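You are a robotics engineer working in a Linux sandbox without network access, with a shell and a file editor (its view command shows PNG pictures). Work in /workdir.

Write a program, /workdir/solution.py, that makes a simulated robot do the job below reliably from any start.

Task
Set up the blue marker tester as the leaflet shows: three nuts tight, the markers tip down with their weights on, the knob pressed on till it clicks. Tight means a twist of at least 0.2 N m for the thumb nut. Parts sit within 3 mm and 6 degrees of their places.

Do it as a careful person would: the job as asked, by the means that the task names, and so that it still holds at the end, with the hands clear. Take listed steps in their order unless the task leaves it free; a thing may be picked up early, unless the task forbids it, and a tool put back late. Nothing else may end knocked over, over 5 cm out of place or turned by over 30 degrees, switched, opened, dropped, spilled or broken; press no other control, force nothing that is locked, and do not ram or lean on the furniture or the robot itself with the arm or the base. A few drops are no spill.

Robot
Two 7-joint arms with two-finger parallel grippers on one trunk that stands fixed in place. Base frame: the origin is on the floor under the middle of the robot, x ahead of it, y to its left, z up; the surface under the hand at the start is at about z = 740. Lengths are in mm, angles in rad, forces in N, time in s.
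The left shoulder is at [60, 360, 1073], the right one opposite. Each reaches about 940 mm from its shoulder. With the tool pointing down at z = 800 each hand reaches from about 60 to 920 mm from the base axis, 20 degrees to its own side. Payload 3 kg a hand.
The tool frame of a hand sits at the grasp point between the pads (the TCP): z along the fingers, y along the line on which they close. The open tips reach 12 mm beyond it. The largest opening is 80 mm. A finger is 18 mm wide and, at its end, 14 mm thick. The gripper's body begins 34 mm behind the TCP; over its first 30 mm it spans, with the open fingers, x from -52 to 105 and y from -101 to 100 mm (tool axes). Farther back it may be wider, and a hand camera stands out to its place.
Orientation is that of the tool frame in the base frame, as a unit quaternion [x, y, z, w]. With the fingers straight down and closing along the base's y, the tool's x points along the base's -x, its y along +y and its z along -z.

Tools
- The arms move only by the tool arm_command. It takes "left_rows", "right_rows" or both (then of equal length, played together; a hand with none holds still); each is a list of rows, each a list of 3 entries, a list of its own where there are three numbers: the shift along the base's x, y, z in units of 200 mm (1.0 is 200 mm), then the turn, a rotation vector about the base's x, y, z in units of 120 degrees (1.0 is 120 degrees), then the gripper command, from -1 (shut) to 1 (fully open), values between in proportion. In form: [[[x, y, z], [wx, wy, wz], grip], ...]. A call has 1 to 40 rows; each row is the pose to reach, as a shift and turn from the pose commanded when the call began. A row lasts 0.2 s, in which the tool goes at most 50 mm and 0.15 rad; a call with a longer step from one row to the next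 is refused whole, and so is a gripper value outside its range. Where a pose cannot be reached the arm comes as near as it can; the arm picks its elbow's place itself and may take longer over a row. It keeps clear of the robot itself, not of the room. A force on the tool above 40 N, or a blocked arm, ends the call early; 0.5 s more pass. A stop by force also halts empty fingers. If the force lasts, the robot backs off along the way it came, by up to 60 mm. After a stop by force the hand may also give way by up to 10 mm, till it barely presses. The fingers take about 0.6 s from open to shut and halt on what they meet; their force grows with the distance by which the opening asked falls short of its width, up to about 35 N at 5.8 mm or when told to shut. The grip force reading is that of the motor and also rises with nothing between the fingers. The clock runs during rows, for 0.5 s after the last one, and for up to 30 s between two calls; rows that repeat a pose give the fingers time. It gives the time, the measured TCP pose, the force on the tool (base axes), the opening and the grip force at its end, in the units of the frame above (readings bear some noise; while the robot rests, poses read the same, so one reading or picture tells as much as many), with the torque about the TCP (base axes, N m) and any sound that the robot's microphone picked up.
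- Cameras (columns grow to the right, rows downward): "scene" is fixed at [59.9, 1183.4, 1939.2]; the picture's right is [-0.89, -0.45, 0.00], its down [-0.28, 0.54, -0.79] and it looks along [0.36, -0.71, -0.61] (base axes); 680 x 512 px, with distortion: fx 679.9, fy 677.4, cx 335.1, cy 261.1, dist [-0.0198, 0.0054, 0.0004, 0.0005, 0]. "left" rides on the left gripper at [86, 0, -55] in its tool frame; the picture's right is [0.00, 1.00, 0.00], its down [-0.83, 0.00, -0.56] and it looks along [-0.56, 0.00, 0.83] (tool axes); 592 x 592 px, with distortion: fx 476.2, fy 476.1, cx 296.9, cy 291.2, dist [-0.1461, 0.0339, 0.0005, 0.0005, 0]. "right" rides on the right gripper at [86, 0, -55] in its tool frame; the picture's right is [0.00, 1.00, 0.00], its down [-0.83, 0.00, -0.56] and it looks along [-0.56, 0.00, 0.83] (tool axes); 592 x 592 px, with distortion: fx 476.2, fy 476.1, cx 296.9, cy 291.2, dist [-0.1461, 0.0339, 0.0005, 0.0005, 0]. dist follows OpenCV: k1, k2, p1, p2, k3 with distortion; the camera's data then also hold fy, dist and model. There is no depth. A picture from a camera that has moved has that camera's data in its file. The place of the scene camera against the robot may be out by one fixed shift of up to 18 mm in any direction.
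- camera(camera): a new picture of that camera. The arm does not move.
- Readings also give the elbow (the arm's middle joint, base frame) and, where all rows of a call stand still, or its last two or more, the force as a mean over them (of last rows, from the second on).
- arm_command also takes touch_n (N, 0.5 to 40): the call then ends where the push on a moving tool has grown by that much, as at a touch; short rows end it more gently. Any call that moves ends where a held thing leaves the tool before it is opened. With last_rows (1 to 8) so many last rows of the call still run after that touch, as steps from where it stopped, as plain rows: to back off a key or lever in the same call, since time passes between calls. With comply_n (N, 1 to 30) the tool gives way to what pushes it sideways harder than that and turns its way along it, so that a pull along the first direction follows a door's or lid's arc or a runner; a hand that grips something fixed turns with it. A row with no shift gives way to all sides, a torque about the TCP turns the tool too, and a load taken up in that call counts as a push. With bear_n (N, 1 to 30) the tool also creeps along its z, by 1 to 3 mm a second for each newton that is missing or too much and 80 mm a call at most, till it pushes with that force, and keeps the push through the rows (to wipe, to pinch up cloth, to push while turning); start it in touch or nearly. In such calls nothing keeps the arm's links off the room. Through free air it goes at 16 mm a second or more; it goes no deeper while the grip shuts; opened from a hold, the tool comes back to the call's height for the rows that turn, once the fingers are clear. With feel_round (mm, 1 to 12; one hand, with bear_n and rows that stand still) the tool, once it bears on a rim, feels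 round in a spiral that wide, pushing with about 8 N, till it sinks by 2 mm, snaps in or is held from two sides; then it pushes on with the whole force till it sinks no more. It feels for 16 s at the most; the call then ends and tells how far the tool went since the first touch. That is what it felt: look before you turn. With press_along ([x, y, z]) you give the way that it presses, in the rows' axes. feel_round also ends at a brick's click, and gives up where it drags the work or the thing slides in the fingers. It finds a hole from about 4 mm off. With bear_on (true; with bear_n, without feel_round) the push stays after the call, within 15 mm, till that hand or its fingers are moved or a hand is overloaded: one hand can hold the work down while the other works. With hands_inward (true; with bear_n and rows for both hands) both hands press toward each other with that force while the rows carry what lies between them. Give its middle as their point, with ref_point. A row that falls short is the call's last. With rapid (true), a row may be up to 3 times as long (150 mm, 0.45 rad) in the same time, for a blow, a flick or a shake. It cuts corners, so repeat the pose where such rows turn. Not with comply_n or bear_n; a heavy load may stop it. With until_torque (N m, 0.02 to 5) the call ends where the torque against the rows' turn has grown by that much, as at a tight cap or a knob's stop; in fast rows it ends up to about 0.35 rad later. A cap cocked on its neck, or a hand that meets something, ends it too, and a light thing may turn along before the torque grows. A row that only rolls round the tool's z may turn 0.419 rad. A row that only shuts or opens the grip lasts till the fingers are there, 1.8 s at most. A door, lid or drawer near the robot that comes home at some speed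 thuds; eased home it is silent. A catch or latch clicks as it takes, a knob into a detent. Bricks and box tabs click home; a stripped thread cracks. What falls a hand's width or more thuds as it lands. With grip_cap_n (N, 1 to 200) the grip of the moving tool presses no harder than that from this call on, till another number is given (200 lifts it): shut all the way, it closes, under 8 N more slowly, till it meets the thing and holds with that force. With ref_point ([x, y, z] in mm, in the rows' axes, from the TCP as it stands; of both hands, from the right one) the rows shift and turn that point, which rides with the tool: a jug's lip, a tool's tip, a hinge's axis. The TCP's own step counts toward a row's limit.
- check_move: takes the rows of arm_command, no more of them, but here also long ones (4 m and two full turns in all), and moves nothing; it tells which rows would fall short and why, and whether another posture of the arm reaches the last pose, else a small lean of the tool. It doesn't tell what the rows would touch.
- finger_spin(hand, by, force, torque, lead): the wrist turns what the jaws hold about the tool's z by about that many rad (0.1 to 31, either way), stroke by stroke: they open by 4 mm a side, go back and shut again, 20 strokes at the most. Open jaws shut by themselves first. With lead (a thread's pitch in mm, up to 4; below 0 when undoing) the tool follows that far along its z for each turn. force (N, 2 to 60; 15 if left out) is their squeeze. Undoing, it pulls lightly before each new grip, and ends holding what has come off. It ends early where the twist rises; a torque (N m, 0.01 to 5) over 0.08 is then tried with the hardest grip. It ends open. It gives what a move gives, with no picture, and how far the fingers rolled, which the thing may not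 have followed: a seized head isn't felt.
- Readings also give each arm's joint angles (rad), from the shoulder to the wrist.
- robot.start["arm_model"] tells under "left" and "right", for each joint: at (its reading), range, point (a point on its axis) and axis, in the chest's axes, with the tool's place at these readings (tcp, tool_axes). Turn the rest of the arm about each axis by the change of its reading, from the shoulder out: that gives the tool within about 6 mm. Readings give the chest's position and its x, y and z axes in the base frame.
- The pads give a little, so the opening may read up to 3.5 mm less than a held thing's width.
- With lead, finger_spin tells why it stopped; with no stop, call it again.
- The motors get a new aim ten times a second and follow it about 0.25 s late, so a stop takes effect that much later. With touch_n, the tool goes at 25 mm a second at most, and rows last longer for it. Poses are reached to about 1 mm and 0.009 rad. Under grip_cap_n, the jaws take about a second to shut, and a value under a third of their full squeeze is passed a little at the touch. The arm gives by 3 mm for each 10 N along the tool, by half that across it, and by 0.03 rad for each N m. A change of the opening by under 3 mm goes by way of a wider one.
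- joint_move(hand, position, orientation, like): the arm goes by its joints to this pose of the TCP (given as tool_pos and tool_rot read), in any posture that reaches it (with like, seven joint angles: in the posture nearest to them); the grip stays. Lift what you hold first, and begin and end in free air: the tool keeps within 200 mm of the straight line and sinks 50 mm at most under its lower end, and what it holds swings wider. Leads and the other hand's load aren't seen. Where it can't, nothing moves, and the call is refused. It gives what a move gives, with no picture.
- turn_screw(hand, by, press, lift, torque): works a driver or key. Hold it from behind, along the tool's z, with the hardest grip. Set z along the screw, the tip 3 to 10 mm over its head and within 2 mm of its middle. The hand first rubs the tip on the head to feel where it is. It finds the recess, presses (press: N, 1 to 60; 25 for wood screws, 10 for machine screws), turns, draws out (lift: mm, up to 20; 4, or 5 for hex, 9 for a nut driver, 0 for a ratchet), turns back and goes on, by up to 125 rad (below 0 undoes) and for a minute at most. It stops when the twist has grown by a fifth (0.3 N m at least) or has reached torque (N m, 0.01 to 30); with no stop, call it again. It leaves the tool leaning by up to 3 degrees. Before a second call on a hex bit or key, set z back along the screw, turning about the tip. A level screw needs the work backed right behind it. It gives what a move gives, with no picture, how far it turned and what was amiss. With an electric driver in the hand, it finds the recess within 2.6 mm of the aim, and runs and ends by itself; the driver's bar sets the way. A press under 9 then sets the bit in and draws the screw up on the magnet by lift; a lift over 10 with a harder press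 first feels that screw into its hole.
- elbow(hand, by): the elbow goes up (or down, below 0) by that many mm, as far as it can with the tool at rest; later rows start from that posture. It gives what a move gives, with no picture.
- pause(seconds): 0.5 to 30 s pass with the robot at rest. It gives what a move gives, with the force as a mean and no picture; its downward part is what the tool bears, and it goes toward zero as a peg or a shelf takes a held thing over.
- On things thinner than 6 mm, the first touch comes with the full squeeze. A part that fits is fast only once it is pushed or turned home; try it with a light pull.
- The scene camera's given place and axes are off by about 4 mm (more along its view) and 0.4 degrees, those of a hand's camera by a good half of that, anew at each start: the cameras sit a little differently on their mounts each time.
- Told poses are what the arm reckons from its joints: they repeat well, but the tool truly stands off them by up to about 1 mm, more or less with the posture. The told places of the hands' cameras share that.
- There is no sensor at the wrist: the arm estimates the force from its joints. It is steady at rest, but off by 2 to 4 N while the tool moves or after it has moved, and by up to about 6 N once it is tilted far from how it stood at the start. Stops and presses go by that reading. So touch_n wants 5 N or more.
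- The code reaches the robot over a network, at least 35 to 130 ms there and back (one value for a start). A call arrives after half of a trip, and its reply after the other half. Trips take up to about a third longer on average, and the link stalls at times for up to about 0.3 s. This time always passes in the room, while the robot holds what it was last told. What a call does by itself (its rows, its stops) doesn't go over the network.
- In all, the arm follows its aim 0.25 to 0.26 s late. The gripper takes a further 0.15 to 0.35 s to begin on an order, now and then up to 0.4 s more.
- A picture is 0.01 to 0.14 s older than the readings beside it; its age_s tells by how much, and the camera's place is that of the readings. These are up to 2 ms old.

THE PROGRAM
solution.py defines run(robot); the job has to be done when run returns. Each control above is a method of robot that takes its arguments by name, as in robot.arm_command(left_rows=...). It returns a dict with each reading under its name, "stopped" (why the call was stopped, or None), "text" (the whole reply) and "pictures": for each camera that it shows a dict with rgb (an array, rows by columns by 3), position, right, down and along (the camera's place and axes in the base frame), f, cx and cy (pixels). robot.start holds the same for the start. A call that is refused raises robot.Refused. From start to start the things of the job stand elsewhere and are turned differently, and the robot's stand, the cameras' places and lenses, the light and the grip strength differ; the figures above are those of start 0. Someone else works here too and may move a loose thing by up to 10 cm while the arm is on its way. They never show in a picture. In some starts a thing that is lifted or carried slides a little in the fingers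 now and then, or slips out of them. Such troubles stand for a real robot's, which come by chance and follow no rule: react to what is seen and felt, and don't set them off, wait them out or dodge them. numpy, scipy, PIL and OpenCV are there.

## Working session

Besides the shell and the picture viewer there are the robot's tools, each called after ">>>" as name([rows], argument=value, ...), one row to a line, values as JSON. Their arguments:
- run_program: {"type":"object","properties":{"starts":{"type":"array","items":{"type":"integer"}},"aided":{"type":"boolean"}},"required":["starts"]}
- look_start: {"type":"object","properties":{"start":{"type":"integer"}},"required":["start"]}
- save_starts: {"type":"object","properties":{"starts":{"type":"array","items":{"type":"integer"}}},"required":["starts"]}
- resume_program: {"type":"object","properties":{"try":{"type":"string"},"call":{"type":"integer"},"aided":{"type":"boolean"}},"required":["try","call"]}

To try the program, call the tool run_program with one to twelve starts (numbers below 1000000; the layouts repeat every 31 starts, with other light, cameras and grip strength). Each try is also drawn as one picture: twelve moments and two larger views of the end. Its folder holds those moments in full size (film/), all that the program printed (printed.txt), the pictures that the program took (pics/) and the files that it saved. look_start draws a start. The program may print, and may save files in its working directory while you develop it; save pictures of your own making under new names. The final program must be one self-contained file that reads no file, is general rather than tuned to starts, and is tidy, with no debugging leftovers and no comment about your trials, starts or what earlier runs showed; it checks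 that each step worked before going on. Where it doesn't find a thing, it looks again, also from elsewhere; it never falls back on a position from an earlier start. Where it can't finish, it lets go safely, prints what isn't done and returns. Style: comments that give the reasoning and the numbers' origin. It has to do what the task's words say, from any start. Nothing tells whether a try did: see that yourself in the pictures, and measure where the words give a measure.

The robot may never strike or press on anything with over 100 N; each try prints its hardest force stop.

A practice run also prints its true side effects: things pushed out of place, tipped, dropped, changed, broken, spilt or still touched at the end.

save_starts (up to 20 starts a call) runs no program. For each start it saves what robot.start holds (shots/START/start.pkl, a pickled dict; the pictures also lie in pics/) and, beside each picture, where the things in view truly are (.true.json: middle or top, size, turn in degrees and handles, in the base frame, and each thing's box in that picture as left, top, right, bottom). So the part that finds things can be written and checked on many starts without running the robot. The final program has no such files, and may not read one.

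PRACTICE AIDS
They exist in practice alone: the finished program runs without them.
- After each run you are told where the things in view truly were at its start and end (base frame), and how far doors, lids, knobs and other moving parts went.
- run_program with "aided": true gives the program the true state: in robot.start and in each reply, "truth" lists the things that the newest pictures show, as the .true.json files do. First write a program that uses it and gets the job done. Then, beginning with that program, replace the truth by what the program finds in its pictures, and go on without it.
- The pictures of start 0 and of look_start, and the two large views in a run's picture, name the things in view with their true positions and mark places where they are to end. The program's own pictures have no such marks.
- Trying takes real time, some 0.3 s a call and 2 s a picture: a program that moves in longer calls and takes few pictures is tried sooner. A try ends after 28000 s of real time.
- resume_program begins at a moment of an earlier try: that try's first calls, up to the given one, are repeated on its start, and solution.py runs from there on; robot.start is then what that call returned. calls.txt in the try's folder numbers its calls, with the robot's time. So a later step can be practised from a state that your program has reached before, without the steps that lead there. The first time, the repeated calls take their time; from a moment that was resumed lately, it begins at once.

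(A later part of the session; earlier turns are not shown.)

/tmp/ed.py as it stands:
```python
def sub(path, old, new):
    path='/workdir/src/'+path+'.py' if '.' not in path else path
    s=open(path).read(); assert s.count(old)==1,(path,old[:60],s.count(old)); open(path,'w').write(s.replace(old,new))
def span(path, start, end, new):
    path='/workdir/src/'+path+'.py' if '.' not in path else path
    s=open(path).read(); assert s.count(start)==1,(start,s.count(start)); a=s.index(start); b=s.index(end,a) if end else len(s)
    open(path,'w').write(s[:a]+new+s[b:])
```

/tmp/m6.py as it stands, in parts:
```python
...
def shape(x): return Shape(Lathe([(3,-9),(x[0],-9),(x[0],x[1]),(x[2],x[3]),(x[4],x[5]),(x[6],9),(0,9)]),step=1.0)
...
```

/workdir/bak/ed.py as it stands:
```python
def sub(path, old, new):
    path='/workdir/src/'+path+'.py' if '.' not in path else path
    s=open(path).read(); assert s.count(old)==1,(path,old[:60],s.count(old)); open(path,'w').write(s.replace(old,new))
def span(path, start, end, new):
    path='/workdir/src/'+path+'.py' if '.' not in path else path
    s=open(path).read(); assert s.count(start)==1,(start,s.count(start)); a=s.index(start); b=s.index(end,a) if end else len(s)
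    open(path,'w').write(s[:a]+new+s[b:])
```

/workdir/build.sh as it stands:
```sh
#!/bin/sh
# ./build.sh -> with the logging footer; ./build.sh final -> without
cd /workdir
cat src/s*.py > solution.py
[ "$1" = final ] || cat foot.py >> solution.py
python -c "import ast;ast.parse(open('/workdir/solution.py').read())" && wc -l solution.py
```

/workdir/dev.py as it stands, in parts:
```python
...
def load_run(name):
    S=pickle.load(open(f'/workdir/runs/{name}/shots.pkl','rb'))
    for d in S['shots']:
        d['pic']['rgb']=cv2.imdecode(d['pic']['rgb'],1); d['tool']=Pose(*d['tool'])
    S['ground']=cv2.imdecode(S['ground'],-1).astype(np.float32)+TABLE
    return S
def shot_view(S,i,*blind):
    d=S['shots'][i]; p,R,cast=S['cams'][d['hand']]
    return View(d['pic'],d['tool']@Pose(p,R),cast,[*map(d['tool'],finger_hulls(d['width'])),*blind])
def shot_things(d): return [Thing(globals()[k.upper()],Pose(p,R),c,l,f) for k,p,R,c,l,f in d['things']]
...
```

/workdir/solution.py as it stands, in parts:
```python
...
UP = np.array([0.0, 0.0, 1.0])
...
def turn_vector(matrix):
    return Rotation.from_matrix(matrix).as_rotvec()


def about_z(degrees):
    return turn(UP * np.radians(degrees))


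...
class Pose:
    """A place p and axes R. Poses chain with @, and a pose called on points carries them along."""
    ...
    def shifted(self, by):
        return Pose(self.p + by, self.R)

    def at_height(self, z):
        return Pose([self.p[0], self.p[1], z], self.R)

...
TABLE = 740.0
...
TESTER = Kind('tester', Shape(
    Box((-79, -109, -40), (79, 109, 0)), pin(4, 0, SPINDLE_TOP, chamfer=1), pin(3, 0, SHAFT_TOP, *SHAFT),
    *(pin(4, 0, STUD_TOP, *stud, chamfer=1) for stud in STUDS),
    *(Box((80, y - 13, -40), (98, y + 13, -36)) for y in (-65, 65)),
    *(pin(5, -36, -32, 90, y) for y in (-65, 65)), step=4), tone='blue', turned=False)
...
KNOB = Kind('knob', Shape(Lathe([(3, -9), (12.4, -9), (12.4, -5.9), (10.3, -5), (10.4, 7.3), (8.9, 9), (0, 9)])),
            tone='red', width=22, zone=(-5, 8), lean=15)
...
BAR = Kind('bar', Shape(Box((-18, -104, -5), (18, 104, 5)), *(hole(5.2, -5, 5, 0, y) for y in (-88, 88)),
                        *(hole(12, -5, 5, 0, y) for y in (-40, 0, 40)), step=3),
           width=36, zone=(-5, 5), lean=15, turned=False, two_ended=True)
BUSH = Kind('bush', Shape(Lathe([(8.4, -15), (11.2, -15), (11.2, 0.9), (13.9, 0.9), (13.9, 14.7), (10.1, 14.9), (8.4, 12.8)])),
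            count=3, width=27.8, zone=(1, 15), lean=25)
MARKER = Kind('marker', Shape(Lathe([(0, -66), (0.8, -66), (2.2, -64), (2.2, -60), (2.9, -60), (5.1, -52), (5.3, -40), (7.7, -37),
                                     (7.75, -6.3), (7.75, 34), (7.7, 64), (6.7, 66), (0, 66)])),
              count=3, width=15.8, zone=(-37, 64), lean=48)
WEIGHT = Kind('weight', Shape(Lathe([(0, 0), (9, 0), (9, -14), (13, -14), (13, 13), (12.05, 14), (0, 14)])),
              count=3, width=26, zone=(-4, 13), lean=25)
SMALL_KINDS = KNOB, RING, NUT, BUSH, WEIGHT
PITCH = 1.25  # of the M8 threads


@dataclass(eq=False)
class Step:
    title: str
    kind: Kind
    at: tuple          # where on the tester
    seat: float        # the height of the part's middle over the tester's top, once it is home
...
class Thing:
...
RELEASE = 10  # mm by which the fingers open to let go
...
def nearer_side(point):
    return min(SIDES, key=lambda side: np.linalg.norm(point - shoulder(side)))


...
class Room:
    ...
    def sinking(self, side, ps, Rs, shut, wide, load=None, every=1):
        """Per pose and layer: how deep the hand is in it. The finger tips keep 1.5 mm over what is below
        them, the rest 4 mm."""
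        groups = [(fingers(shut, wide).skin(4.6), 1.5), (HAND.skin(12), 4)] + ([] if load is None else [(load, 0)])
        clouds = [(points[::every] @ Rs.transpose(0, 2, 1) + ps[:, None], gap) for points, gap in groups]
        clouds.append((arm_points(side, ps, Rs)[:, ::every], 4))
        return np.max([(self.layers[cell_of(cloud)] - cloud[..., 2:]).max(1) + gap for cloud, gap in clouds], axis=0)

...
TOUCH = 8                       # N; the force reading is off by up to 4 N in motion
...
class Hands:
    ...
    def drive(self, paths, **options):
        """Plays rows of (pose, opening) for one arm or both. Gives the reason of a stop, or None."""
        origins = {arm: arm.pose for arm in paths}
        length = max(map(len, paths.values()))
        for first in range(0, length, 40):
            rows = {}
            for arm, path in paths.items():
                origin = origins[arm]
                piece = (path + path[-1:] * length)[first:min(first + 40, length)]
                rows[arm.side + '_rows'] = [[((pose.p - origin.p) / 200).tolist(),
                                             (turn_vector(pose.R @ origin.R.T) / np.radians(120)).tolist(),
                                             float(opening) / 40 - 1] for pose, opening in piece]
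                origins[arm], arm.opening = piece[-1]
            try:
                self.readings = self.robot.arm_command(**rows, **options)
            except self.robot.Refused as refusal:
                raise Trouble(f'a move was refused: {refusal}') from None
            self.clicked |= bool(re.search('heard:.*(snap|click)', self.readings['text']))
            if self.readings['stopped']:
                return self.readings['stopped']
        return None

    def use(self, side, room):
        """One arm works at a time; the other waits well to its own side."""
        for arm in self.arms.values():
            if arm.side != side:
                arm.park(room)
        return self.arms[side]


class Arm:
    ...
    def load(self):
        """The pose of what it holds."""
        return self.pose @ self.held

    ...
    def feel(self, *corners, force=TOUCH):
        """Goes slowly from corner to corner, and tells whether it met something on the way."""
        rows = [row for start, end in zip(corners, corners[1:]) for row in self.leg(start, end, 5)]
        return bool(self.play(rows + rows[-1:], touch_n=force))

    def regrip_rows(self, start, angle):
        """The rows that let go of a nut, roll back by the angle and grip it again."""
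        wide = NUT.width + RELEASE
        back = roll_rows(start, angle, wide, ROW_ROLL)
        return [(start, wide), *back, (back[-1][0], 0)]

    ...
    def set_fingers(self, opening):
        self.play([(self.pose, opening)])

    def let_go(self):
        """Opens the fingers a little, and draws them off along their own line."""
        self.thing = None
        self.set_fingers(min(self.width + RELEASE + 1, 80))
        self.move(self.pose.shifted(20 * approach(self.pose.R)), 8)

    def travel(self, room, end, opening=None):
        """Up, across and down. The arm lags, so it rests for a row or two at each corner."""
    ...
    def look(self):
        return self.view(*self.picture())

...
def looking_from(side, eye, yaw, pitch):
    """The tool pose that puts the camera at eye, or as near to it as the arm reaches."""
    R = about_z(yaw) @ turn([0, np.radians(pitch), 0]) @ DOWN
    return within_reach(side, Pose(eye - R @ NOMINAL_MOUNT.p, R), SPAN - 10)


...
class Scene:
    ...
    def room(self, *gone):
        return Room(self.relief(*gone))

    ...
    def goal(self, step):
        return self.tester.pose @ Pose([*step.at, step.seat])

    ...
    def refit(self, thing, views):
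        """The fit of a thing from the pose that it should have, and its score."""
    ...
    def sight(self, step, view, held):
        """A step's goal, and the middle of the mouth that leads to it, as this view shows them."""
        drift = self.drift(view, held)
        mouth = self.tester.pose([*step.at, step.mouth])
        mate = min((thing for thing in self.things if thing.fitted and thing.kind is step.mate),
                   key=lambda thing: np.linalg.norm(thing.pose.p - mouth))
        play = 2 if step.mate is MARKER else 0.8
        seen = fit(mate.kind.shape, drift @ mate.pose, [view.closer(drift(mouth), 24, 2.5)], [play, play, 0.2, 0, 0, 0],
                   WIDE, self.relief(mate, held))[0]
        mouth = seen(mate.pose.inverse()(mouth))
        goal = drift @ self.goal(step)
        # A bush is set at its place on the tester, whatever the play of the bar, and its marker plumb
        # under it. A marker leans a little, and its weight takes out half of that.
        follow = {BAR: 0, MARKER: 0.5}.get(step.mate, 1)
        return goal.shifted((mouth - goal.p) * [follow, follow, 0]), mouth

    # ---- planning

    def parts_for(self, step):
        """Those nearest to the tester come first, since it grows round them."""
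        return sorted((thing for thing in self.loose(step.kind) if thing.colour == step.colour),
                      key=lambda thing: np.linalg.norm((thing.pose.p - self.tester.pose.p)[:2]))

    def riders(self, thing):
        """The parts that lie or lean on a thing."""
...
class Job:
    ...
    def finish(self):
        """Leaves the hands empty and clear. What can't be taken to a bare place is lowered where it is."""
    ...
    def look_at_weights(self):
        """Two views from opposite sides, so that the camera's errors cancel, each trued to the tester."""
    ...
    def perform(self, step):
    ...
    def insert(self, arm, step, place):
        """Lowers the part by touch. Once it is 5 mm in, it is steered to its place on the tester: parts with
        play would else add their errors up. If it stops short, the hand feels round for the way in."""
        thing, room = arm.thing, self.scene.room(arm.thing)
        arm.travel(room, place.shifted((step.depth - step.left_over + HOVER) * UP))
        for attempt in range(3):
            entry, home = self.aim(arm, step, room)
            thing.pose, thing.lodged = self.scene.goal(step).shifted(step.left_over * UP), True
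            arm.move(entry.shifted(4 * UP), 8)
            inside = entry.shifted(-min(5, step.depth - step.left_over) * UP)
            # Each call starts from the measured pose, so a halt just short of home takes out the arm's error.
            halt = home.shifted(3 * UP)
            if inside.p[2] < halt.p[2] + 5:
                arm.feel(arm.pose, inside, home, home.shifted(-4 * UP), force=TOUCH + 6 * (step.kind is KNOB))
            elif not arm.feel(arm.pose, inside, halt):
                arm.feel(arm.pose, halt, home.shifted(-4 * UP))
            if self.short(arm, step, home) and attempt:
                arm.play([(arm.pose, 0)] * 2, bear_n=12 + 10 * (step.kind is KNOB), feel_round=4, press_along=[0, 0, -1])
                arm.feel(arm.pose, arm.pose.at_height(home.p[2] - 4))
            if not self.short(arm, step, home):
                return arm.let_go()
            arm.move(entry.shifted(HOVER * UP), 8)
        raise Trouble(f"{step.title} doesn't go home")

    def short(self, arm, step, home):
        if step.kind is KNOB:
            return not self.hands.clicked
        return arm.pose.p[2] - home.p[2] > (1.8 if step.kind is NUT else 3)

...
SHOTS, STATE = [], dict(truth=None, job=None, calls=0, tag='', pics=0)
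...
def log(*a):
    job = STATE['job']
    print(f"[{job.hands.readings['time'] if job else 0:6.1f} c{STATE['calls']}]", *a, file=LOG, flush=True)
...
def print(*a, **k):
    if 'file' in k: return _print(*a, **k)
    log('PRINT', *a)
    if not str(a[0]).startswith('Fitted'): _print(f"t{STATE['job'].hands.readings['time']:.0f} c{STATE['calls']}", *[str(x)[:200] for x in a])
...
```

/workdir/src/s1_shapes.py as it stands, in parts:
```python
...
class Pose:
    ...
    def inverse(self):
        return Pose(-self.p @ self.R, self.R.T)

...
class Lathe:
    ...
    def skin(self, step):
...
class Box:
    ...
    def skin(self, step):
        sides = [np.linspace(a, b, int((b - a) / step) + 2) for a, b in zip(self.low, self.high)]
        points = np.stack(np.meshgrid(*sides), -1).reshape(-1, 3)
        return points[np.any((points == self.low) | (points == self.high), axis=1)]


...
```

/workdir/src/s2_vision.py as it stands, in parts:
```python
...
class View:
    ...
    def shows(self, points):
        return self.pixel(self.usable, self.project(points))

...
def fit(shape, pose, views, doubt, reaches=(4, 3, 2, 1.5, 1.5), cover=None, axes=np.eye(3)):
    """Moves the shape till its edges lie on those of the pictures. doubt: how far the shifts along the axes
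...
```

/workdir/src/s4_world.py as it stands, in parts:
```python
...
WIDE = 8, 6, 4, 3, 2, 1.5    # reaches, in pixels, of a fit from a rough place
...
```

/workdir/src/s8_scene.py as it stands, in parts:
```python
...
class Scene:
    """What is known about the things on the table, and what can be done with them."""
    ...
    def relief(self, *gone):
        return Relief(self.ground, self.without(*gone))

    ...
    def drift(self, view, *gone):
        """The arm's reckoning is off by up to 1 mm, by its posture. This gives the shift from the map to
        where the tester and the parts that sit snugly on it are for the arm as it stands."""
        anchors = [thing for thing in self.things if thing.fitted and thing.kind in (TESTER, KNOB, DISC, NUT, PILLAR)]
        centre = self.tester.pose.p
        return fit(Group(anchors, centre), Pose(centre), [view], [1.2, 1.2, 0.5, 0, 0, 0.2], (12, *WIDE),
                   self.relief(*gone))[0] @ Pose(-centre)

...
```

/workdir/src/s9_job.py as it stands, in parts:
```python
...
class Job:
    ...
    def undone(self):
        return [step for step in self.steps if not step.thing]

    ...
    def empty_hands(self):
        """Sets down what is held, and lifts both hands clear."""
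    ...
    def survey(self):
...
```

View /tmp/a.png

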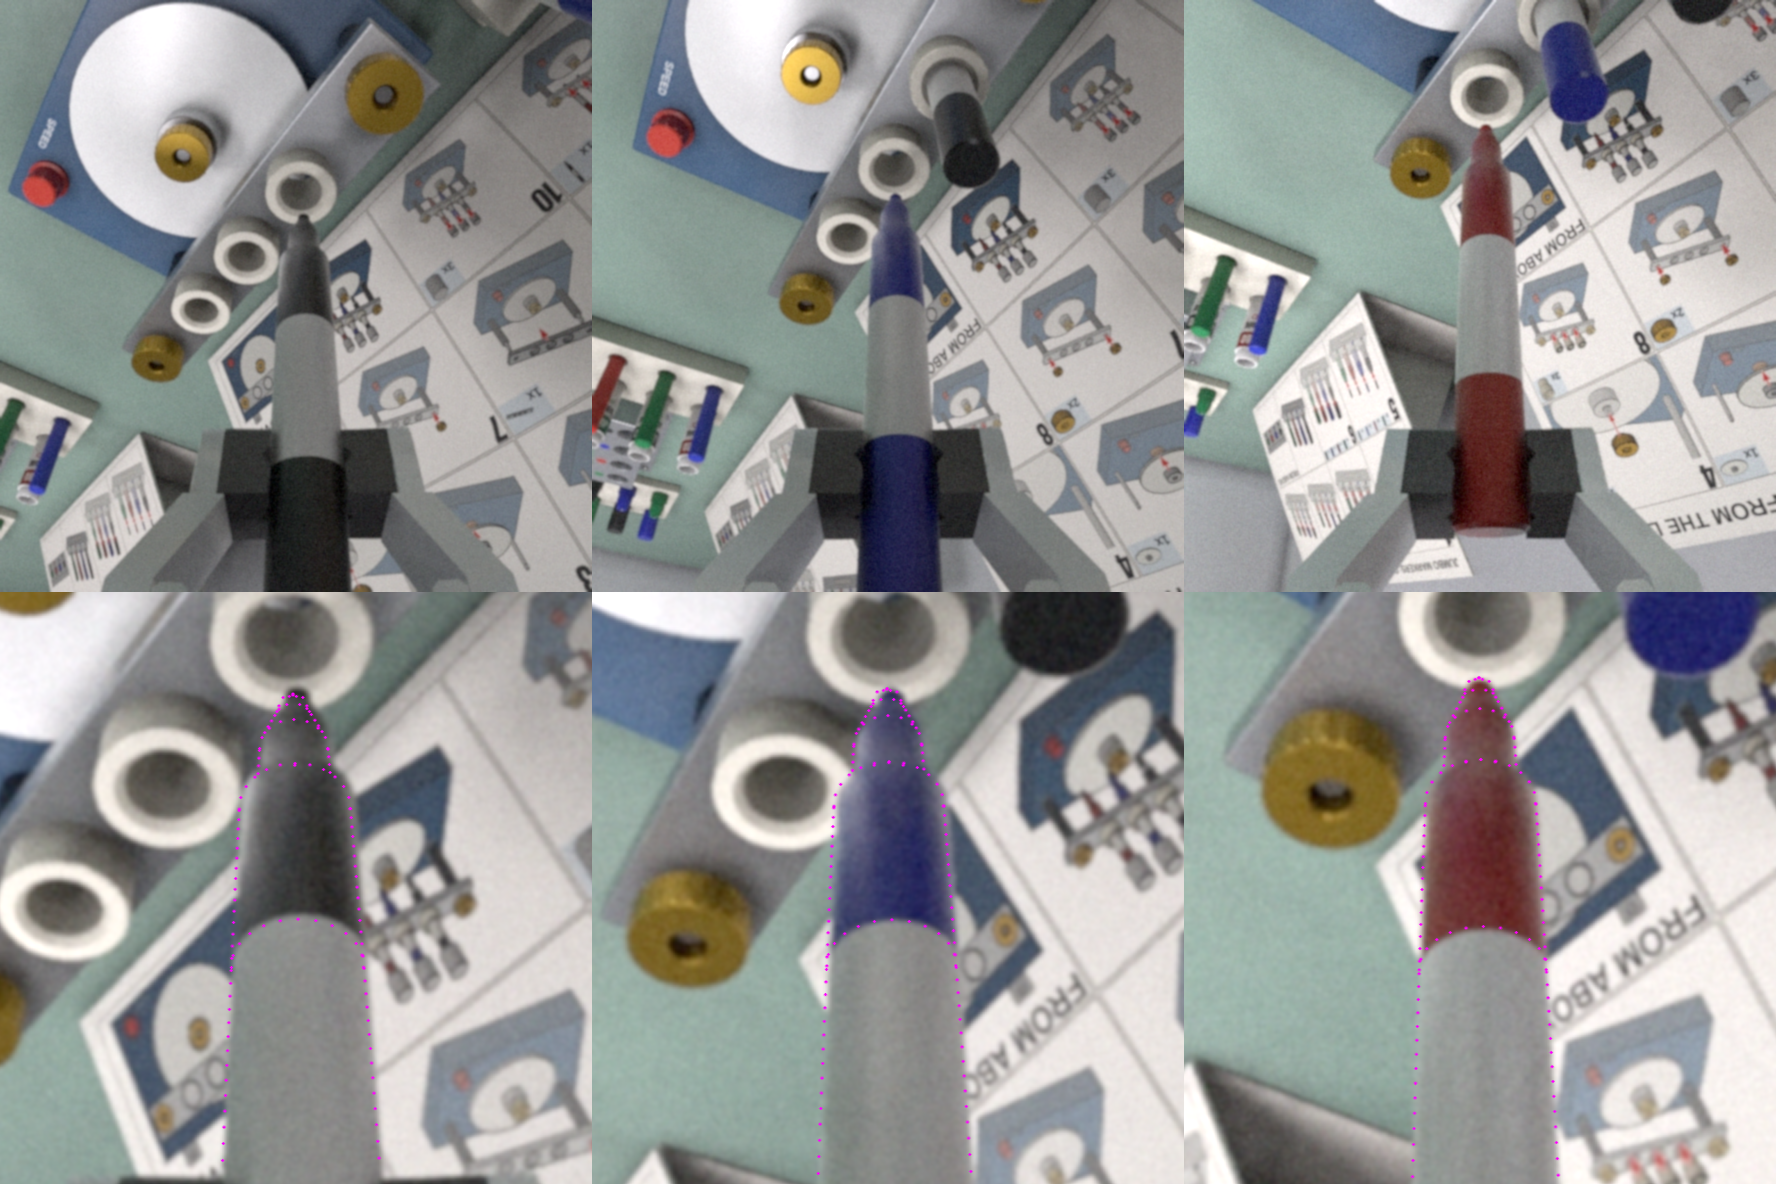

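```bash
cd /workdir; export OMP_NUM_THREADS=1; cp -r src bak/src_0220
cat > /tmp/e1.py <<'E'
import sys; sys.path.insert(0,'/tmp')
from ed import *
sub('s7_arm',"float(opening) / 40 - 1] for","min(float(opening), 80) / 40 - 1] for")
sub('s7_arm',"self.set_fingers(min(self.width + RELEASE + 1, 80))","self.set_fingers(self.width + RELEASE + 1)")
sub('s3_kit',"""MOST""" if 0 else """PITCH = 1.25  # of the M8 threads
""","""PITCH = 1.25  # of the M8 threads

# A loaded marker leans till its own play (0.75 mm) and that of its bush (1 mm) are used up, which puts
# the weight 3 mm off the guide, right at the limit. So the bar is set at the near end of its own play
# (1.2 mm), the tips a little nearer still, and each weight tips its marker over to the far side
# before it is set down. These are the ways, in mm along x, that the parts go just above their seats.
NUDGES = {BAR: (-1.8,), MARKER: (-1.7,), WEIGHT: (3.5, 1.4)}
""")
span('s8_scene',"        # A bush is set at its place on the tester","    # ---- planning","""        # What sits in or on a part with play is set at its place on the tester all the same.
        return goal.shifted((mouth - goal.p) * [1, 1, 0] * (step.mate is TESTER and step.kind is not BAR)), mouth

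""")
span('s9_job',"            # Each call starts from the measured pose","            if self.short(arm, step, home) and attempt:","""            if inside.p[2] < home.p[2] + 8:
                arm.feel(arm.pose, inside, home, home.shifted(-4 * UP), force=TOUCH + 6 * (step.kind is KNOB))
            elif not arm.feel(arm.pose, inside, home.shifted(3 * UP)):
                arm.seat(home, [(x, 0) for x in NUDGES.get(step.kind, [0])])
""")
sub('s7_arm',"""    def regrip_rows(self, start, angle):""","""    def seat(self, home, nudges):
        \"\"\"Visits places beside home, 3 mm above it, and comes down at the last. Each call starts from the
        measured pose, so these halts also take out the arm's error.\"\"\"
        for nudge in nudges:
            met = self.feel(self.pose, home.shifted([*nudge, 3]))
        last = self.pose if met else home.shifted([*nudge, 3])
        self.feel(self.pose, last, last.at_height(home.p[2] - 4))

    def regrip_rows(self, start, angle):""")
E
python /tmp/e1.py; grep -n "STEP" runs/026_start3/log.txt
cat > /tmp/exp.py <<'E'
"""exp.py RUN CALL body.py : solution.py = src + footer + scene state of that moment + body(job)"""
import sys; sys.path.insert(0,'/workdir')
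from dev import *
import base64,zlib,subprocess
run,call,body=sys.argv[1],int(sys.argv[2]),open(sys.argv[3]).read()
S=pickle.load(open(f'/workdir/runs/{run}/shots.pkl','rb'))
d=next(d for d in S['shots'] if d['call']>call)
st=dict(things=[(k,p.tolist(),R.tolist(),c,l,f) for k,p,R,c,l,f in d['things']],step=d['step'],ground=S['ground'].tobytes(),cams={s:[np.asarray(a).tolist() for a in v] for s,v in S['cams'].items()})
blob=base64.b64encode(zlib.compress(pickle.dumps(st))).decode()
subprocess.run(['/workdir/build.sh'])
open('/workdir/solution.py','a').write(f'''
import base64, zlib
def _run(robot):
    st = pickle.loads(zlib.decompress(base64.b64decode({blob!r})))
    job = Job(robot); sc = job.scene; job.hands.clicked = st['step'] > 0
    sc.things = [Thing(globals()[k.upper()], Pose(p, R), c, l, f) for k, p, R, c, l, f in st['things']]; sc.tester = sc.things[0]
    sc.ground = cv2.imdecode(np.frombuffer(st['ground'], np.uint8), -1).astype(np.float32) + TABLE
    for s, (p, R, cast) in st['cams'].items(): job.hands.arms[s].mount, job.hands.arms[s].cast = Pose(p, R), np.array(cast)
    for step in job.steps[:st['step']]:
        step.thing = min((t for t in sc.things if t.fitted and t.kind is step.kind), key=lambda t: np.linalg.norm(t.pose.p - sc.goal(step).p))
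    body(job)
{body}
''')
print('shot call',d['call'],'step',d['step'],'held',d['held'] and d['held'][0])
E
cat > /tmp/b1.py <<'E'
def round_views(job, tag):
    sc = job.scene; centre = sc.tester.pose([42, 0, 70]); room = sc.room()
    arm = job.hands.use(nearer_side(centre), room)
    for yaw, pitch, back in ((180, -5, 150), (215, 0, 150), (35, -5, 170), (0, -5, 170), (-35, -5, 170)):
        eye = centre + about_z(yaw) @ [-back, 0, 165]
        pose = looking_from(arm.side, eye, yaw, pitch)
        if room.sinking(arm.side, pose.p[None], pose.R[None], 60, 60)[0, 2] > 0: log('skip', yaw); continue
        try: arm.travel(room, pose, 60)
        except Trouble as t: log(t)
        log('VIEW', tag, yaw); arm.look()
_seat = Arm.seat
def seat(arm, home, nudges):
    def tell(tag):
        k = arm.thing.kind; q = [0, 0, k.bottom]
        log('SEAT', k.name, tag, np.round(arm.load(q) - (home @ arm.held)(q), 2).tolist(), 'turn', np.round(np.degrees(turn_vector(arm.pose.R @ home.R.T)), 2).tolist())
    tell('halt')
    if arm.thing.kind in (BAR, BUSH, MARKER) and STATE.setdefault('tested', set()).isdisjoint([arm.thing.kind]):
        STATE['tested'].add(arm.thing.kind)
        for n in ((3, 0), (-3, 0), (0, 0), (0, 3), (0, -3), (0, 0)):
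            arm.feel(arm.pose, home.shifted([*n, 3])); tell(f'test {n}')
    for nudge in nudges:
        met = arm.feel(arm.pose, home.shifted([*nudge, 3])); tell(f'nudge {nudge} {met}')
    last = arm.pose if met else home.shifted([*nudge, 3])
    arm.feel(arm.pose, last, last.at_height(home.p[2] - 4)); tell('down')
Arm.seat = seat
def body(job):
    for step in job.undone:
        if step is job.steps[-3]: round_views(job, 'markers')
        job.perform(step)
    round_views(job, 'weights')
    views = job.look_at_weights()
    for step in job.steps[-3:]:
        print(step.title, job.scene.refit(step.thing, views)[0].p - job.scene.goal(step).p)
    job.finish()
E
```

```text
92:[ 117.8 c50] STEP the knob
120:[ 144.3 c66] STEP the thrust ring
149:[ 174.9 c83] STEP the disc
179:[ 205.2 c100] STEP the nut on the spindle
241:[ 359.2 c145] STEP the left pillar
282:[ 411.6 c167] STEP the right pillar
311:[ 444.1 c183] STEP the bar
340:[ 469.1 c199] STEP the left nut
401:[ 600.4 c243] STEP the right nut
460:[ 730.1 c285] STEP the left bush
509:[ 769.1 c309] STEP the left bush
539:[ 839.5 c327] STEP the middle bush
585:[ 898.2 c357] STEP the right bush
651:[ 988.5 c403] STEP the black marker
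681:[1020.9 c420] STEP the blue marker
710:[1049.6 c436] STEP the red marker
739:[1078.0 c452] STEP the left weight
768:[1108.7 c469] STEP the middle weight
796:[1134.3 c485] STEP the right weight
```

```bash
cd /workdir; export OMP_NUM_THREADS=1; sed -i 's/(BAR, BUSH, MARKER) and/(BAR, BUSH) and/' /tmp/b1.py; python /tmp/exp.py 026_start3 183 /tmp/b1.py
```

```text
2318 solution.py
shot call 185 step 6 held None
```

>>> resume_program(try="026_start3", call=183, aided=true)

```text
start 3: the program ran to its end; ended at 824 s after 153 calls; force stops 0; side effects: none; picture: runs/027_start3/film.png
truly, at the start (base frame, mm): thrust ring middle [848.0, 254.0, 745.0], turned -127.0 degrees; test disc middle [689.0, -320.0, 750.0], turned -29.0 degrees; pillar middle [725.0, 163.0, 785.0], turned -89.0 degrees; pillar middle [726.0, 117.0, 785.0], turned -89.0 degrees; bridge bar middle [567.0, -105.0, 745.0], turned -88.0 degrees; guide bush middle [754.0, 257.0, 755.0], turned 50.0 degrees; test marker middle [776.0, 117.0, 820.0], turned -89.0 degrees; load weight middle [644.0, 290.0, 754.0], turned -103.0 degrees; guide bush middle [513.0, -123.0, 753.0], turned 98.0 degrees; test marker middle [777.0, 71.0, 820.0], turned -89.0 degrees; load weight middle [429.0, 24.0, 754.0], turned 102.0 degrees; guide bush middle [634.0, 220.0, 753.0], turned -5.0 degrees; test marker middle [773.0, 164.0, 820.0], turned -89.0 degrees; load weight middle [584.0, 175.0, 764.0], turned 61.0 degrees; thumb nut middle [437.0, 98.0, 747.0], turned 2.0 degrees; thumb nut middle [591.0, -19.0, 752.0], turned 137.0 degrees
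truly, at the end (base frame, mm): test disc middle [700.0, -90.0, 800.0], turned 2.0 degrees; pillar middle [742.0, -177.0, 815.0], turned 173.0 degrees; pillar middle [742.0, -2.0, 815.0], turned -22.0 degrees; bridge bar middle [742.0, -90.0, 855.0], turned -90.0 degrees; guide bush middle [742.0, -50.0, 859.0], turned 43.0 degrees; test marker middle [776.0, 117.0, 820.0], turned -89.0 degrees; load weight middle [644.0, 290.0, 754.0], turned -103.0 degrees; guide bush middle [522.0, -78.0, 755.0], turned -110.0 degrees; test marker middle [777.0, 71.0, 820.0], turned -89.0 degrees; load weight middle [429.0, 24.0, 754.0], turned 102.0 degrees; guide bush middle [634.0, 220.0, 753.0], turned -5.0 degrees; test marker middle [773.0, 164.0, 820.0], turned -89.0 degrees; load weight middle [584.0, 175.0, 764.0], turned 61.0 degrees; thumb nut middle [742.0, -2.0, 867.0], turned -45.0 degrees; thumb nut middle [700.0, -90.0, 817.0], turned 146.0 degrees; thumb nut middle [742.0, -178.0, 867.0], turned -63.0 degrees
Traceback (most recent call last):
  File "solution.py", line 2313, in run
    _run(Spy(robot))
    ~~~~^^^^^^^^^^^^
  File "solution.py", line 2329, in _run
    body(job)
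    ~~~~^^^^^
  File "solution.py", line 2358, in body
    job.perform(step)
    ~~~~~~~~~~~^^^^^^
  File "solution.py", line 2274, in g
    t = time.process_time(); r = f(*a, **k)
                                 ~^^^^^^^^^
  File "solution.py", line 2130, in perform
    arm, plan = self.fetch(step)
                ~~~~~~~~~~^^^^^^
  File "solution.py", line 2120, in fetch
    elif arm := self.take(thing, plan):
                ~~~~~~~~~^^^^^^^^^^^^^
  File "solution.py", line 2274, in g
    t = time.process_time(); r = f(*a, **k)
                                 ~^^^^^^^^^
  File "solution.py", line 2036, in take
    raise self.lose(thing)
<run_path>.Trouble: the bush is not where it was
```

```bash
cd /workdir; grep -n "SEAT" runs/027_start3/log.txt | cut -c1-200; grep -B3 -A28 "SEAT bar halt" runs/027_start3/log.txt | grep " \. " | cut -c1-220;  tail -45 runs/027_start3/log.txt | head -25 | cut -c1-250; tail -5 runs/027_start3/calls.txt | cut -c1-200; head -3 runs/027_start3/calls.txt | cut -c1-200
```

```text
20:[ 462.6 c11] SEAT bar halt [-0.1, 0.6, 2.57] turn [0.22, -0.01, -0.01]
22:[ 463.6 c12] SEAT bar test (3, 0) [0.32, 0.86, 2.87] turn [0.06, 0.32, -0.01]
24:[ 464.6 c13] SEAT bar test (-3, 0) [-0.19, 0.34, 3.37] turn [-0.02, -0.41, -0.18]
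26:[ 465.6 c14] SEAT bar test (0, 0) [-0.02, 0.34, 3.27] turn [-0.02, 0.07, -0.01]
28:[ 466.6 c15] SEAT bar test (0, 3) [-0.32, 1.5, 2.46] turn [-0.18, 0.07, -0.18]
30:[ 467.8 c16] SEAT bar test (0, -3) [-0.18, 0.52, 2.57] turn [0.3, -0.09, -0.01]
32:[ 468.8 c17] SEAT bar test (0, 0) [-0.02, 0.54, 3.07] turn [-0.02, 0.07, 0.07]
34:[ 469.8 c18] SEAT bar nudge (-1.8, 0) False [-0.56, 0.76, 3.77] turn [0.06, -0.17, -0.01]
36:[ 471.1 c19] SEAT bar down [-0.94, 0.98, 0.07] turn [0.14, -0.25, 0.15]
187:[ 770.5 c123] SEAT bush halt [0.43, -0.37, 3.15] turn [0.15, -0.19, 0.01]
189:[ 771.5 c124] SEAT bush test (3, 0) [0.83, -0.6, 2.35] turn [-0.28, 0.19, -0.16]
191:[ 772.5 c125] SEAT bush test (-3, 0) [0.08, 0.31, 3.35] turn [-0.27, -0.48, -0.14]
193:[ 773.5 c126] SEAT bush test (0, 0) [-0.03, 0.36, 3.35] turn [0.21, -0.08, 0.27]
195:[ 774.4 c127] SEAT bush test (0, 3) [-0.04, 0.32, 3.45] turn [-0.05, -0.07, 0.26]
197:[ 775.4 c128] SEAT bush test (0, -3) [-0.44, -0.49, 2.15] turn [0.3, 0.52, -0.26]
199:[ 776.6 c129] SEAT bush test (0, 0) [-0.35, -0.45, 2.65] turn [-0.01, -0.22, 0.27]
201:[ 777.5 c130] SEAT bush nudge (0, 0) False [-0.2, 0.08, 2.85] turn [0.06, -0.14, -0.3]
203:[ 778.9 c131] SEAT bush down [0.24, 0.04, 0.05] turn [-0.03, 0.17, -0.31]
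      . 460.8 c10 r n3  p[742.4, -90.6, 888.7] F[-0.5, -0.9, -0.3] T[0.35, -0.25, 0.04] w35.8 g35 e1238  
      . 462.6 c11 r n6 {'touch_n': 8} p[742.2, -90.6, 867.1] F[-1.3, -0.4, 0.3] T[0.04, -0.31, 0.06] w35.8 g35 e1229  
      . 463.6 c12 r n2 {'touch_n': 8} p[742.7, -90.3, 867.4] F[-8.7, -0.8, 1.4] T[0.32, -0.17, 0.32] w35.8 g35 e1228  
      . 464.6 c13 r n2 {'touch_n': 8} p[742.0, -90.8, 867.9] F[-0.7, 2.3, -0.7] T[0.11, -0.29, 0.17] w35.8 g36 e1231  
      . 465.6 c14 r n2 {'touch_n': 8} p[742.3, -90.8, 867.8] F[-1.4, 2.8, -0.3] T[0.23, -0.35, 0.11] w35.8 g35 e1229  
      . 466.6 c15 r n2 {'touch_n': 8} p[742.0, -89.6, 867.0] F[-1.8, 0.1, -0.2] T[0.17, -0.34, 0.17] w35.8 g35 e1228  
      . 467.8 c16 r n2 {'touch_n': 8} p[742.1, -90.7, 867.1] F[-0.7, -1.2, 0.4] T[0.27, -0.15, 0.1] w35.8 g35 e1230 stopped in row 2 (right hand): the force on the tool changed by as much as was asked; the commanded pose
      . 468.8 c17 r n2 {'touch_n': 8} p[742.3, -90.6, 867.6] F[-1.2, 2.0, -2.2] T[0.05, -0.24, 0.1] w35.8 g35 e1229  
      . 469.8 c18 r n2 {'touch_n': 8} p[741.7, -90.4, 868.3] F[4.0, 4.5, -1.5] T[0.08, -0.41, 0.02] w35.8 g35 e1231  
      . 471.1 c19 r n4 {'touch_n': 8} p[741.3, -90.2, 864.6] F[4.9, 3.5, 4.2] T[0.26, -0.18, 0.1] w35.8 g35 e1229  
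      . 472.8 c20 r n1  p[741.7, -90.4, 865.1] F[-0.9, -0.2, 2.2] T[0.04, -0.28, -0.04] w46.8 g0 e1229  
      . 474.1 c21 r n4  p[739.0, -92.3, 880.1] F[-1.2, -1.3, 0.4] T[0.17, -0.14, -0.1] w46.8 g0 e1238  
      . 476.2 c22 r n7  p[741.7, -95.0, 920.2] F[0.2, -0.9, 0.1] T[0.1, 0.0, 0.0] w46.8 g0 e1251  
      . 479.2 c24 r n10  p[439.7, 79.7, 798.4] F[-0.9, -1.1, -0.3] T[0.15, -0.25, 0.05] w40.8 g0 e1295  
      . 796.6 c138 l n5  p[502.5, -124.3, 784.9] F[-0.2, -1.9, 1.5] T[0.19, 0.18, 0.31] w41.4 g0 e1252  
      . 797.6 c139 l n2  p[502.5, -124.1, 785.0] F[0.6, -2.1, 0.4] T[0.19, 0.14, 0.35] w41.4 g0 e1252  
      . 799.7 c140 l n8 {'touch_n': 8} p[502.3, -125.1, 756.7] F[-0.7, -3.1, 0.2] T[0.26, 0.0, 0.35] w41.4 g0 e1233  
      . 800.9 c141 l n1  p[502.3, -125.1, 756.7] F[-0.3, -2.6, -0.1] T[0.19, 0.02, 0.31] w27.2 g35 e1233  
      . 802.3 c142 l n4  p[502.1, -125.4, 774.5] F[1.2, -2.3, 0.1] T[0.16, 0.22, 0.18] w27.2 g35 e1245  
      . 806.9 c143 l n20  p[487.7, -126.9, 795.4] F[-1.1, -4.4, 0.2] T[0.41, -0.1, -0.25] w27.2 g35 e1206  
      . 809.4 c144 l n9 {'touch_n': 8} p[488.8, -126.2, 768.6] F[0.0, -3.0, 2.3] T[0.3, 0.17, -0.18] w27.2 g35 e1189 stopped in row 9 (left hand): the force on the tool changed by as much as was asked; the commanded pose now li 
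      . 810.8 c145 l n1  p[488.8, -126.2, 768.6] F[-0.1, -3.8, 0.9] T[0.3, 0.17, -0.17] w38.2 g0 e1189  
      . 812.2 c146 l n4  p[488.7, -126.3, 788.2] F[-1.2, -2.6, 0.4] T[0.16, -0.03, -0.17] w38.2 g0 e1202  
      . 815.0 c147 l n11  p[488.7, -123.3, 819.8] F[-1.2, -2.0, 1.7] T[0.13, -0.17, -0.03] w38.2 g0 e1254  
[ 815.0 c148] picture: #17 (0.0s)
[ 815.0 c148] examine: bush was [ 488.8 -127.5  755. ] T0.0 seen [ 487.2 -126.5  755. ] T0.0 err [ 0.2 -0.5 -0. ] trueT0 (0.2s)
[ 815.0 c148] TAKE bush [ 487.2 -126.5  755. ] T0.0 right price 0.9 pitch 0 at [ 0.  0. 15.] open 42 pick [ 487.2 -126.5  770. ] lean 0 yaw 75 place [742.  -90.3 874. ] lean 0 yaw 67
      . 819.3 c149 l n16  p[400.4, 479.7, 1060.1] F[-0.3, -2.8, 0.8] T[0.26, -0.15, 0.0] w38.2 g0 e1380  
      . 822.1 c150 r n11  p[485.6, -130.7, 819.2] F[-0.7, -0.8, 1.8] T[0.16, -0.2, 0.05] w42.2 g0 e1343  
[ 822.1 c151] picture: #18 (0.0s)
      . 823.6 c152 r n3  p[444.9, -95.8, 824.6] F[-1.3, -1.5, 0.5] T[0.3, -0.42, -0.02] w42.2 g0 e1352  
[ 823.6 c153] picture: #19 (0.0s)
[ 823.6 c153] examine: bush was [ 487.2 -126.5  755. ] T0.0 seen None (0.5s)
[ 823.6 c153] Traceback (most recent call last):
  File "solution.py", line 2313, in run
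    _run(Spy(robot))
    ~~~~^^^^^^^^^^^^
  File "solution.py", line 2329, in _run
    body(job)
332 819.3 s arm_command
333 822.1 s arm_command
334 822.2 s camera
335 823.6 s arm_command
336 823.7 s camera
1 2.0 s arm_command
2 4.4 s arm_command
3 8.0 s arm_command
```

```bash
cd /workdir; export OMP_NUM_THREADS=1; sed -n '183,206p' runs/027_start3/log.txt | grep " \. " | cut -c1-170; cat > /tmp/v2.py <<'E'
import sys; sys.path.insert(0,'/workdir')
from dev import *
import glob
def bar_off(S,j):
    d=S['shots'][j]; sc=Scene(); sc.things=shot_things(d); sc.ground=S['ground']; sc.tester=sc.things[0]
    held=[sc.things[d['held'][0]]] if d['held'] else []
    blind=[(d['tool']@Pose(*d['held'][1:]))(held[0].kind.shape.skin(4))] if held else []
    v=shot_view(S,j,*blind); bar=next(t for t in sc.things if t.kind is BAR)
    if not bar.fitted or np.mean(v.shows(bar.skin(4)))<0.5: return
    dr=sc.drift(v,*held); p,s=fit(BAR.shape,dr@bar.pose,[v],[1.5,1.5,0.05,0,0,0.7],WIDE,sc.relief(bar,*held))
    q=(dr@bar.pose).inverse()@p
    return [round(x,1) for x in (q([0,88,0])[0],q([0,-88,0])[0],q.p[1])],round(s,2),d['step']
if __name__=='__main__':
  for run in sys.argv[1:]:
    S=load_run(run); R=[r for j in range(len(S['shots'])) if (r:=bar_off(S,j)) and r[1]>0.3]
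    for lo,hi in ((7,7),(8,8),(9,11),(12,18)):
        A=np.array([r[0] for r in R if lo<=r[2]<=hi])
        if len(A): print(run,lo,len(A),'xl xr y',np.median(A,0),'sd',A.std(0))
E
python /tmp/v2.py 027_start3 026_start3 026_start0 026_start1 026_start15 026_start21 026_start24
```

```text
      . 768.9 c122 l n3  p[742.6, -50.6, 893.8] F[-0.8, -2.1, 1.3] T[0.1, -0.07, 0.03] w26.4 g35 e1164  
      . 770.5 c123 l n5 {'touch_n': 8} p[742.8, -50.5, 877.2] F[-0.6, -2.1, 1.9] T[0.14, 0.07, 0.0] w26.4 g35 e1160  
      . 771.5 c124 l n2 {'touch_n': 8} p[743.4, -50.5, 876.4] F[-5.5, -0.6, 2.6] T[0.09, 0.12, -0.08] w26.4 g34 e1158  
      . 772.5 c125 l n2 {'touch_n': 8} p[742.3, -49.6, 877.4] F[1.4, -4.1, 0.8] T[0.04, -0.09, -0.07] w26.4 g35 e1165  
      . 773.5 c126 l n2 {'touch_n': 8} p[742.4, -49.8, 877.4] F[2.8, -3.0, 1.8] T[0.06, -0.03, -0.07] w26.4 g35 e1161  
      . 774.4 c127 l n2 {'touch_n': 8} p[742.4, -49.7, 877.5] F[3.9, -7.8, 2.4] T[0.12, -0.02, -0.03] w26.4 g35 e1162  
      . 775.4 c128 l n2 {'touch_n': 8} p[742.3, -50.7, 876.2] F[0.2, -2.1, 2.3] T[0.25, -0.2, -0.02] w26.4 g35 e1156  
      . 776.6 c129 l n2 {'touch_n': 8} p[742.0, -50.5, 876.7] F[0.1, -1.7, 1.3] T[0.17, 0.0, -0.06] w26.4 g36 e1161  
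      . 777.5 c130 l n2 {'touch_n': 8} p[742.2, -50.0, 876.9] F[0.0, -1.2, 1.6] T[0.06, -0.03, -0.09] w26.4 g35 e1162  
      . 778.9 c131 l n4 {'touch_n': 8} p[742.8, -50.0, 874.1] F[-1.6, -2.1, 7.1] T[0.31, -0.02, 0.0] w26.4 g35 e1158  
      . 781.0 c132 l n1  p[742.7, -50.0, 874.2] F[-1.9, -1.6, 2.3] T[0.08, -0.14, -0.03] w37.4 g0 e1157  
027_start3 7 4 xl xr y [-0.2  -0.05 -0.45] sd [0.   0.25 0.48]
027_start3 8 2 xl xr y [-0.9  -0.75 -0.2 ] sd [0.   0.05 0.1 ]
027_start3 9 1 xl xr y [ 0.3  0.3 -0.4] sd [0. 0. 0.]Traceback (most recent call last):
  File "/tmp/v2.py", line 15, in <module>
    S=load_run(run); R=[r for j in range(len(S['shots'])) if (r:=bar_off(S,j)) and r[1]>0.3]
                                                                 ~~~~~~~^^^^^
  File "/tmp/v2.py", line 5, in bar_off
    d=S['shots'][j]; sc=Scene(); sc.things=shot_things(d); sc.ground=S['ground']; sc.tester=sc.things[0]
                                                                                            ~~~~~~~~~^^^
IndexError: list index out of range
```

```bash
cd /workdir; export OMP_NUM_THREADS=1; python - <<'E'
s=open('/tmp/b1.py').read()
a=s.index("    if arm.thing.kind in (BAR, BUSH)"); b=s.index("    for nudge in nudges:")
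s=s[:a]+s[b:]
s=s.replace("""    for step in job.undone:
        if step is job.steps[-3]: round_views(job, 'markers')
        job.perform(step)
""","""    for k in range(40):
        if not job.undone: break
        step = job.undone[0]
        if step is job.steps[-3]: round_views(job, 'markers')
        try: job.perform(step)
        except Trouble as t:
            print(t); job.empty_hands(); job.survey()
""")
open('/tmp/b1.py','w').write(s)
E
python /tmp/exp.py 026_start3 183 /tmp/b1.py
```

```text
2318 solution.py
shot call 185 step 6 held None
```

>>> resume_program(try="026_start3", call=183, aided=true)

```text
start 3: the program ran to its end; ended at 1210 s after 355 calls; force stops 0; side effects: none; picture: runs/028_start3/film.png
truly, at the start (base frame, mm): thrust ring middle [848.0, 254.0, 745.0], turned -127.0 degrees; test disc middle [689.0, -320.0, 750.0], turned -29.0 degrees; pillar middle [725.0, 163.0, 785.0], turned -89.0 degrees; pillar middle [726.0, 117.0, 785.0], turned -89.0 degrees; bridge bar middle [567.0, -105.0, 745.0], turned -88.0 degrees; guide bush middle [754.0, 257.0, 755.0], turned 50.0 degrees; test marker middle [776.0, 117.0, 820.0], turned -89.0 degrees; load weight middle [644.0, 290.0, 754.0], turned -103.0 degrees; guide bush middle [513.0, -123.0, 753.0], turned 98.0 degrees; test marker middle [777.0, 71.0, 820.0], turned -89.0 degrees; load weight middle [429.0, 24.0, 754.0], turned 102.0 degrees; guide bush middle [634.0, 220.0, 753.0], turned -5.0 degrees; test marker middle [773.0, 164.0, 820.0], turned -89.0 degrees; load weight middle [584.0, 175.0, 764.0], turned 61.0 degrees; thumb nut middle [437.0, 98.0, 747.0], turned 2.0 degrees; thumb nut middle [591.0, -19.0, 752.0], turned 137.0 degrees
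truly, at the end (base frame, mm): test disc middle [700.0, -90.0, 800.0], turned 3.0 degrees; pillar middle [742.0, -177.0, 815.0], turned 173.0 degrees; pillar middle [742.0, -2.0, 815.0], turned -22.0 degrees; bridge bar middle [742.0, -90.0, 855.0], turned -90.0 degrees; guide bush middle [742.0, -51.0, 859.0], turned 48.0 degrees; test marker middle [742.0, -51.0, 862.0], turned -45.0 degrees; load weight middle [745.0, -131.0, 928.0], turned 145.0 degrees; guide bush middle [742.0, -90.0, 859.0], turned -121.0 degrees; test marker middle [743.0, -90.0, 862.0], turned -74.0 degrees; load weight middle [745.0, -90.0, 928.0], turned 72.0 degrees; guide bush middle [742.0, -130.0, 859.0], turned -42.0 degrees; test marker middle [743.0, -130.0, 862.0], turned -38.0 degrees; load weight middle [744.0, -53.0, 927.0], turned 90.0 degrees; thumb nut middle [742.0, -2.0, 867.0], turned -39.0 degrees; thumb nut middle [700.0, -90.0, 817.0], turned 146.0 degrees; thumb nut middle [742.0, -178.0, 867.0], turned -62.0 degrees
t812 c139 the bush is not where it was
t1207 c354 the left weight [ 1.8 -3.4  0.2]
t1207 c354 the middle weight [3.  0.1 0.2]
t1207 c354 the right weight [ 2.5 -1.   0.3]
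```

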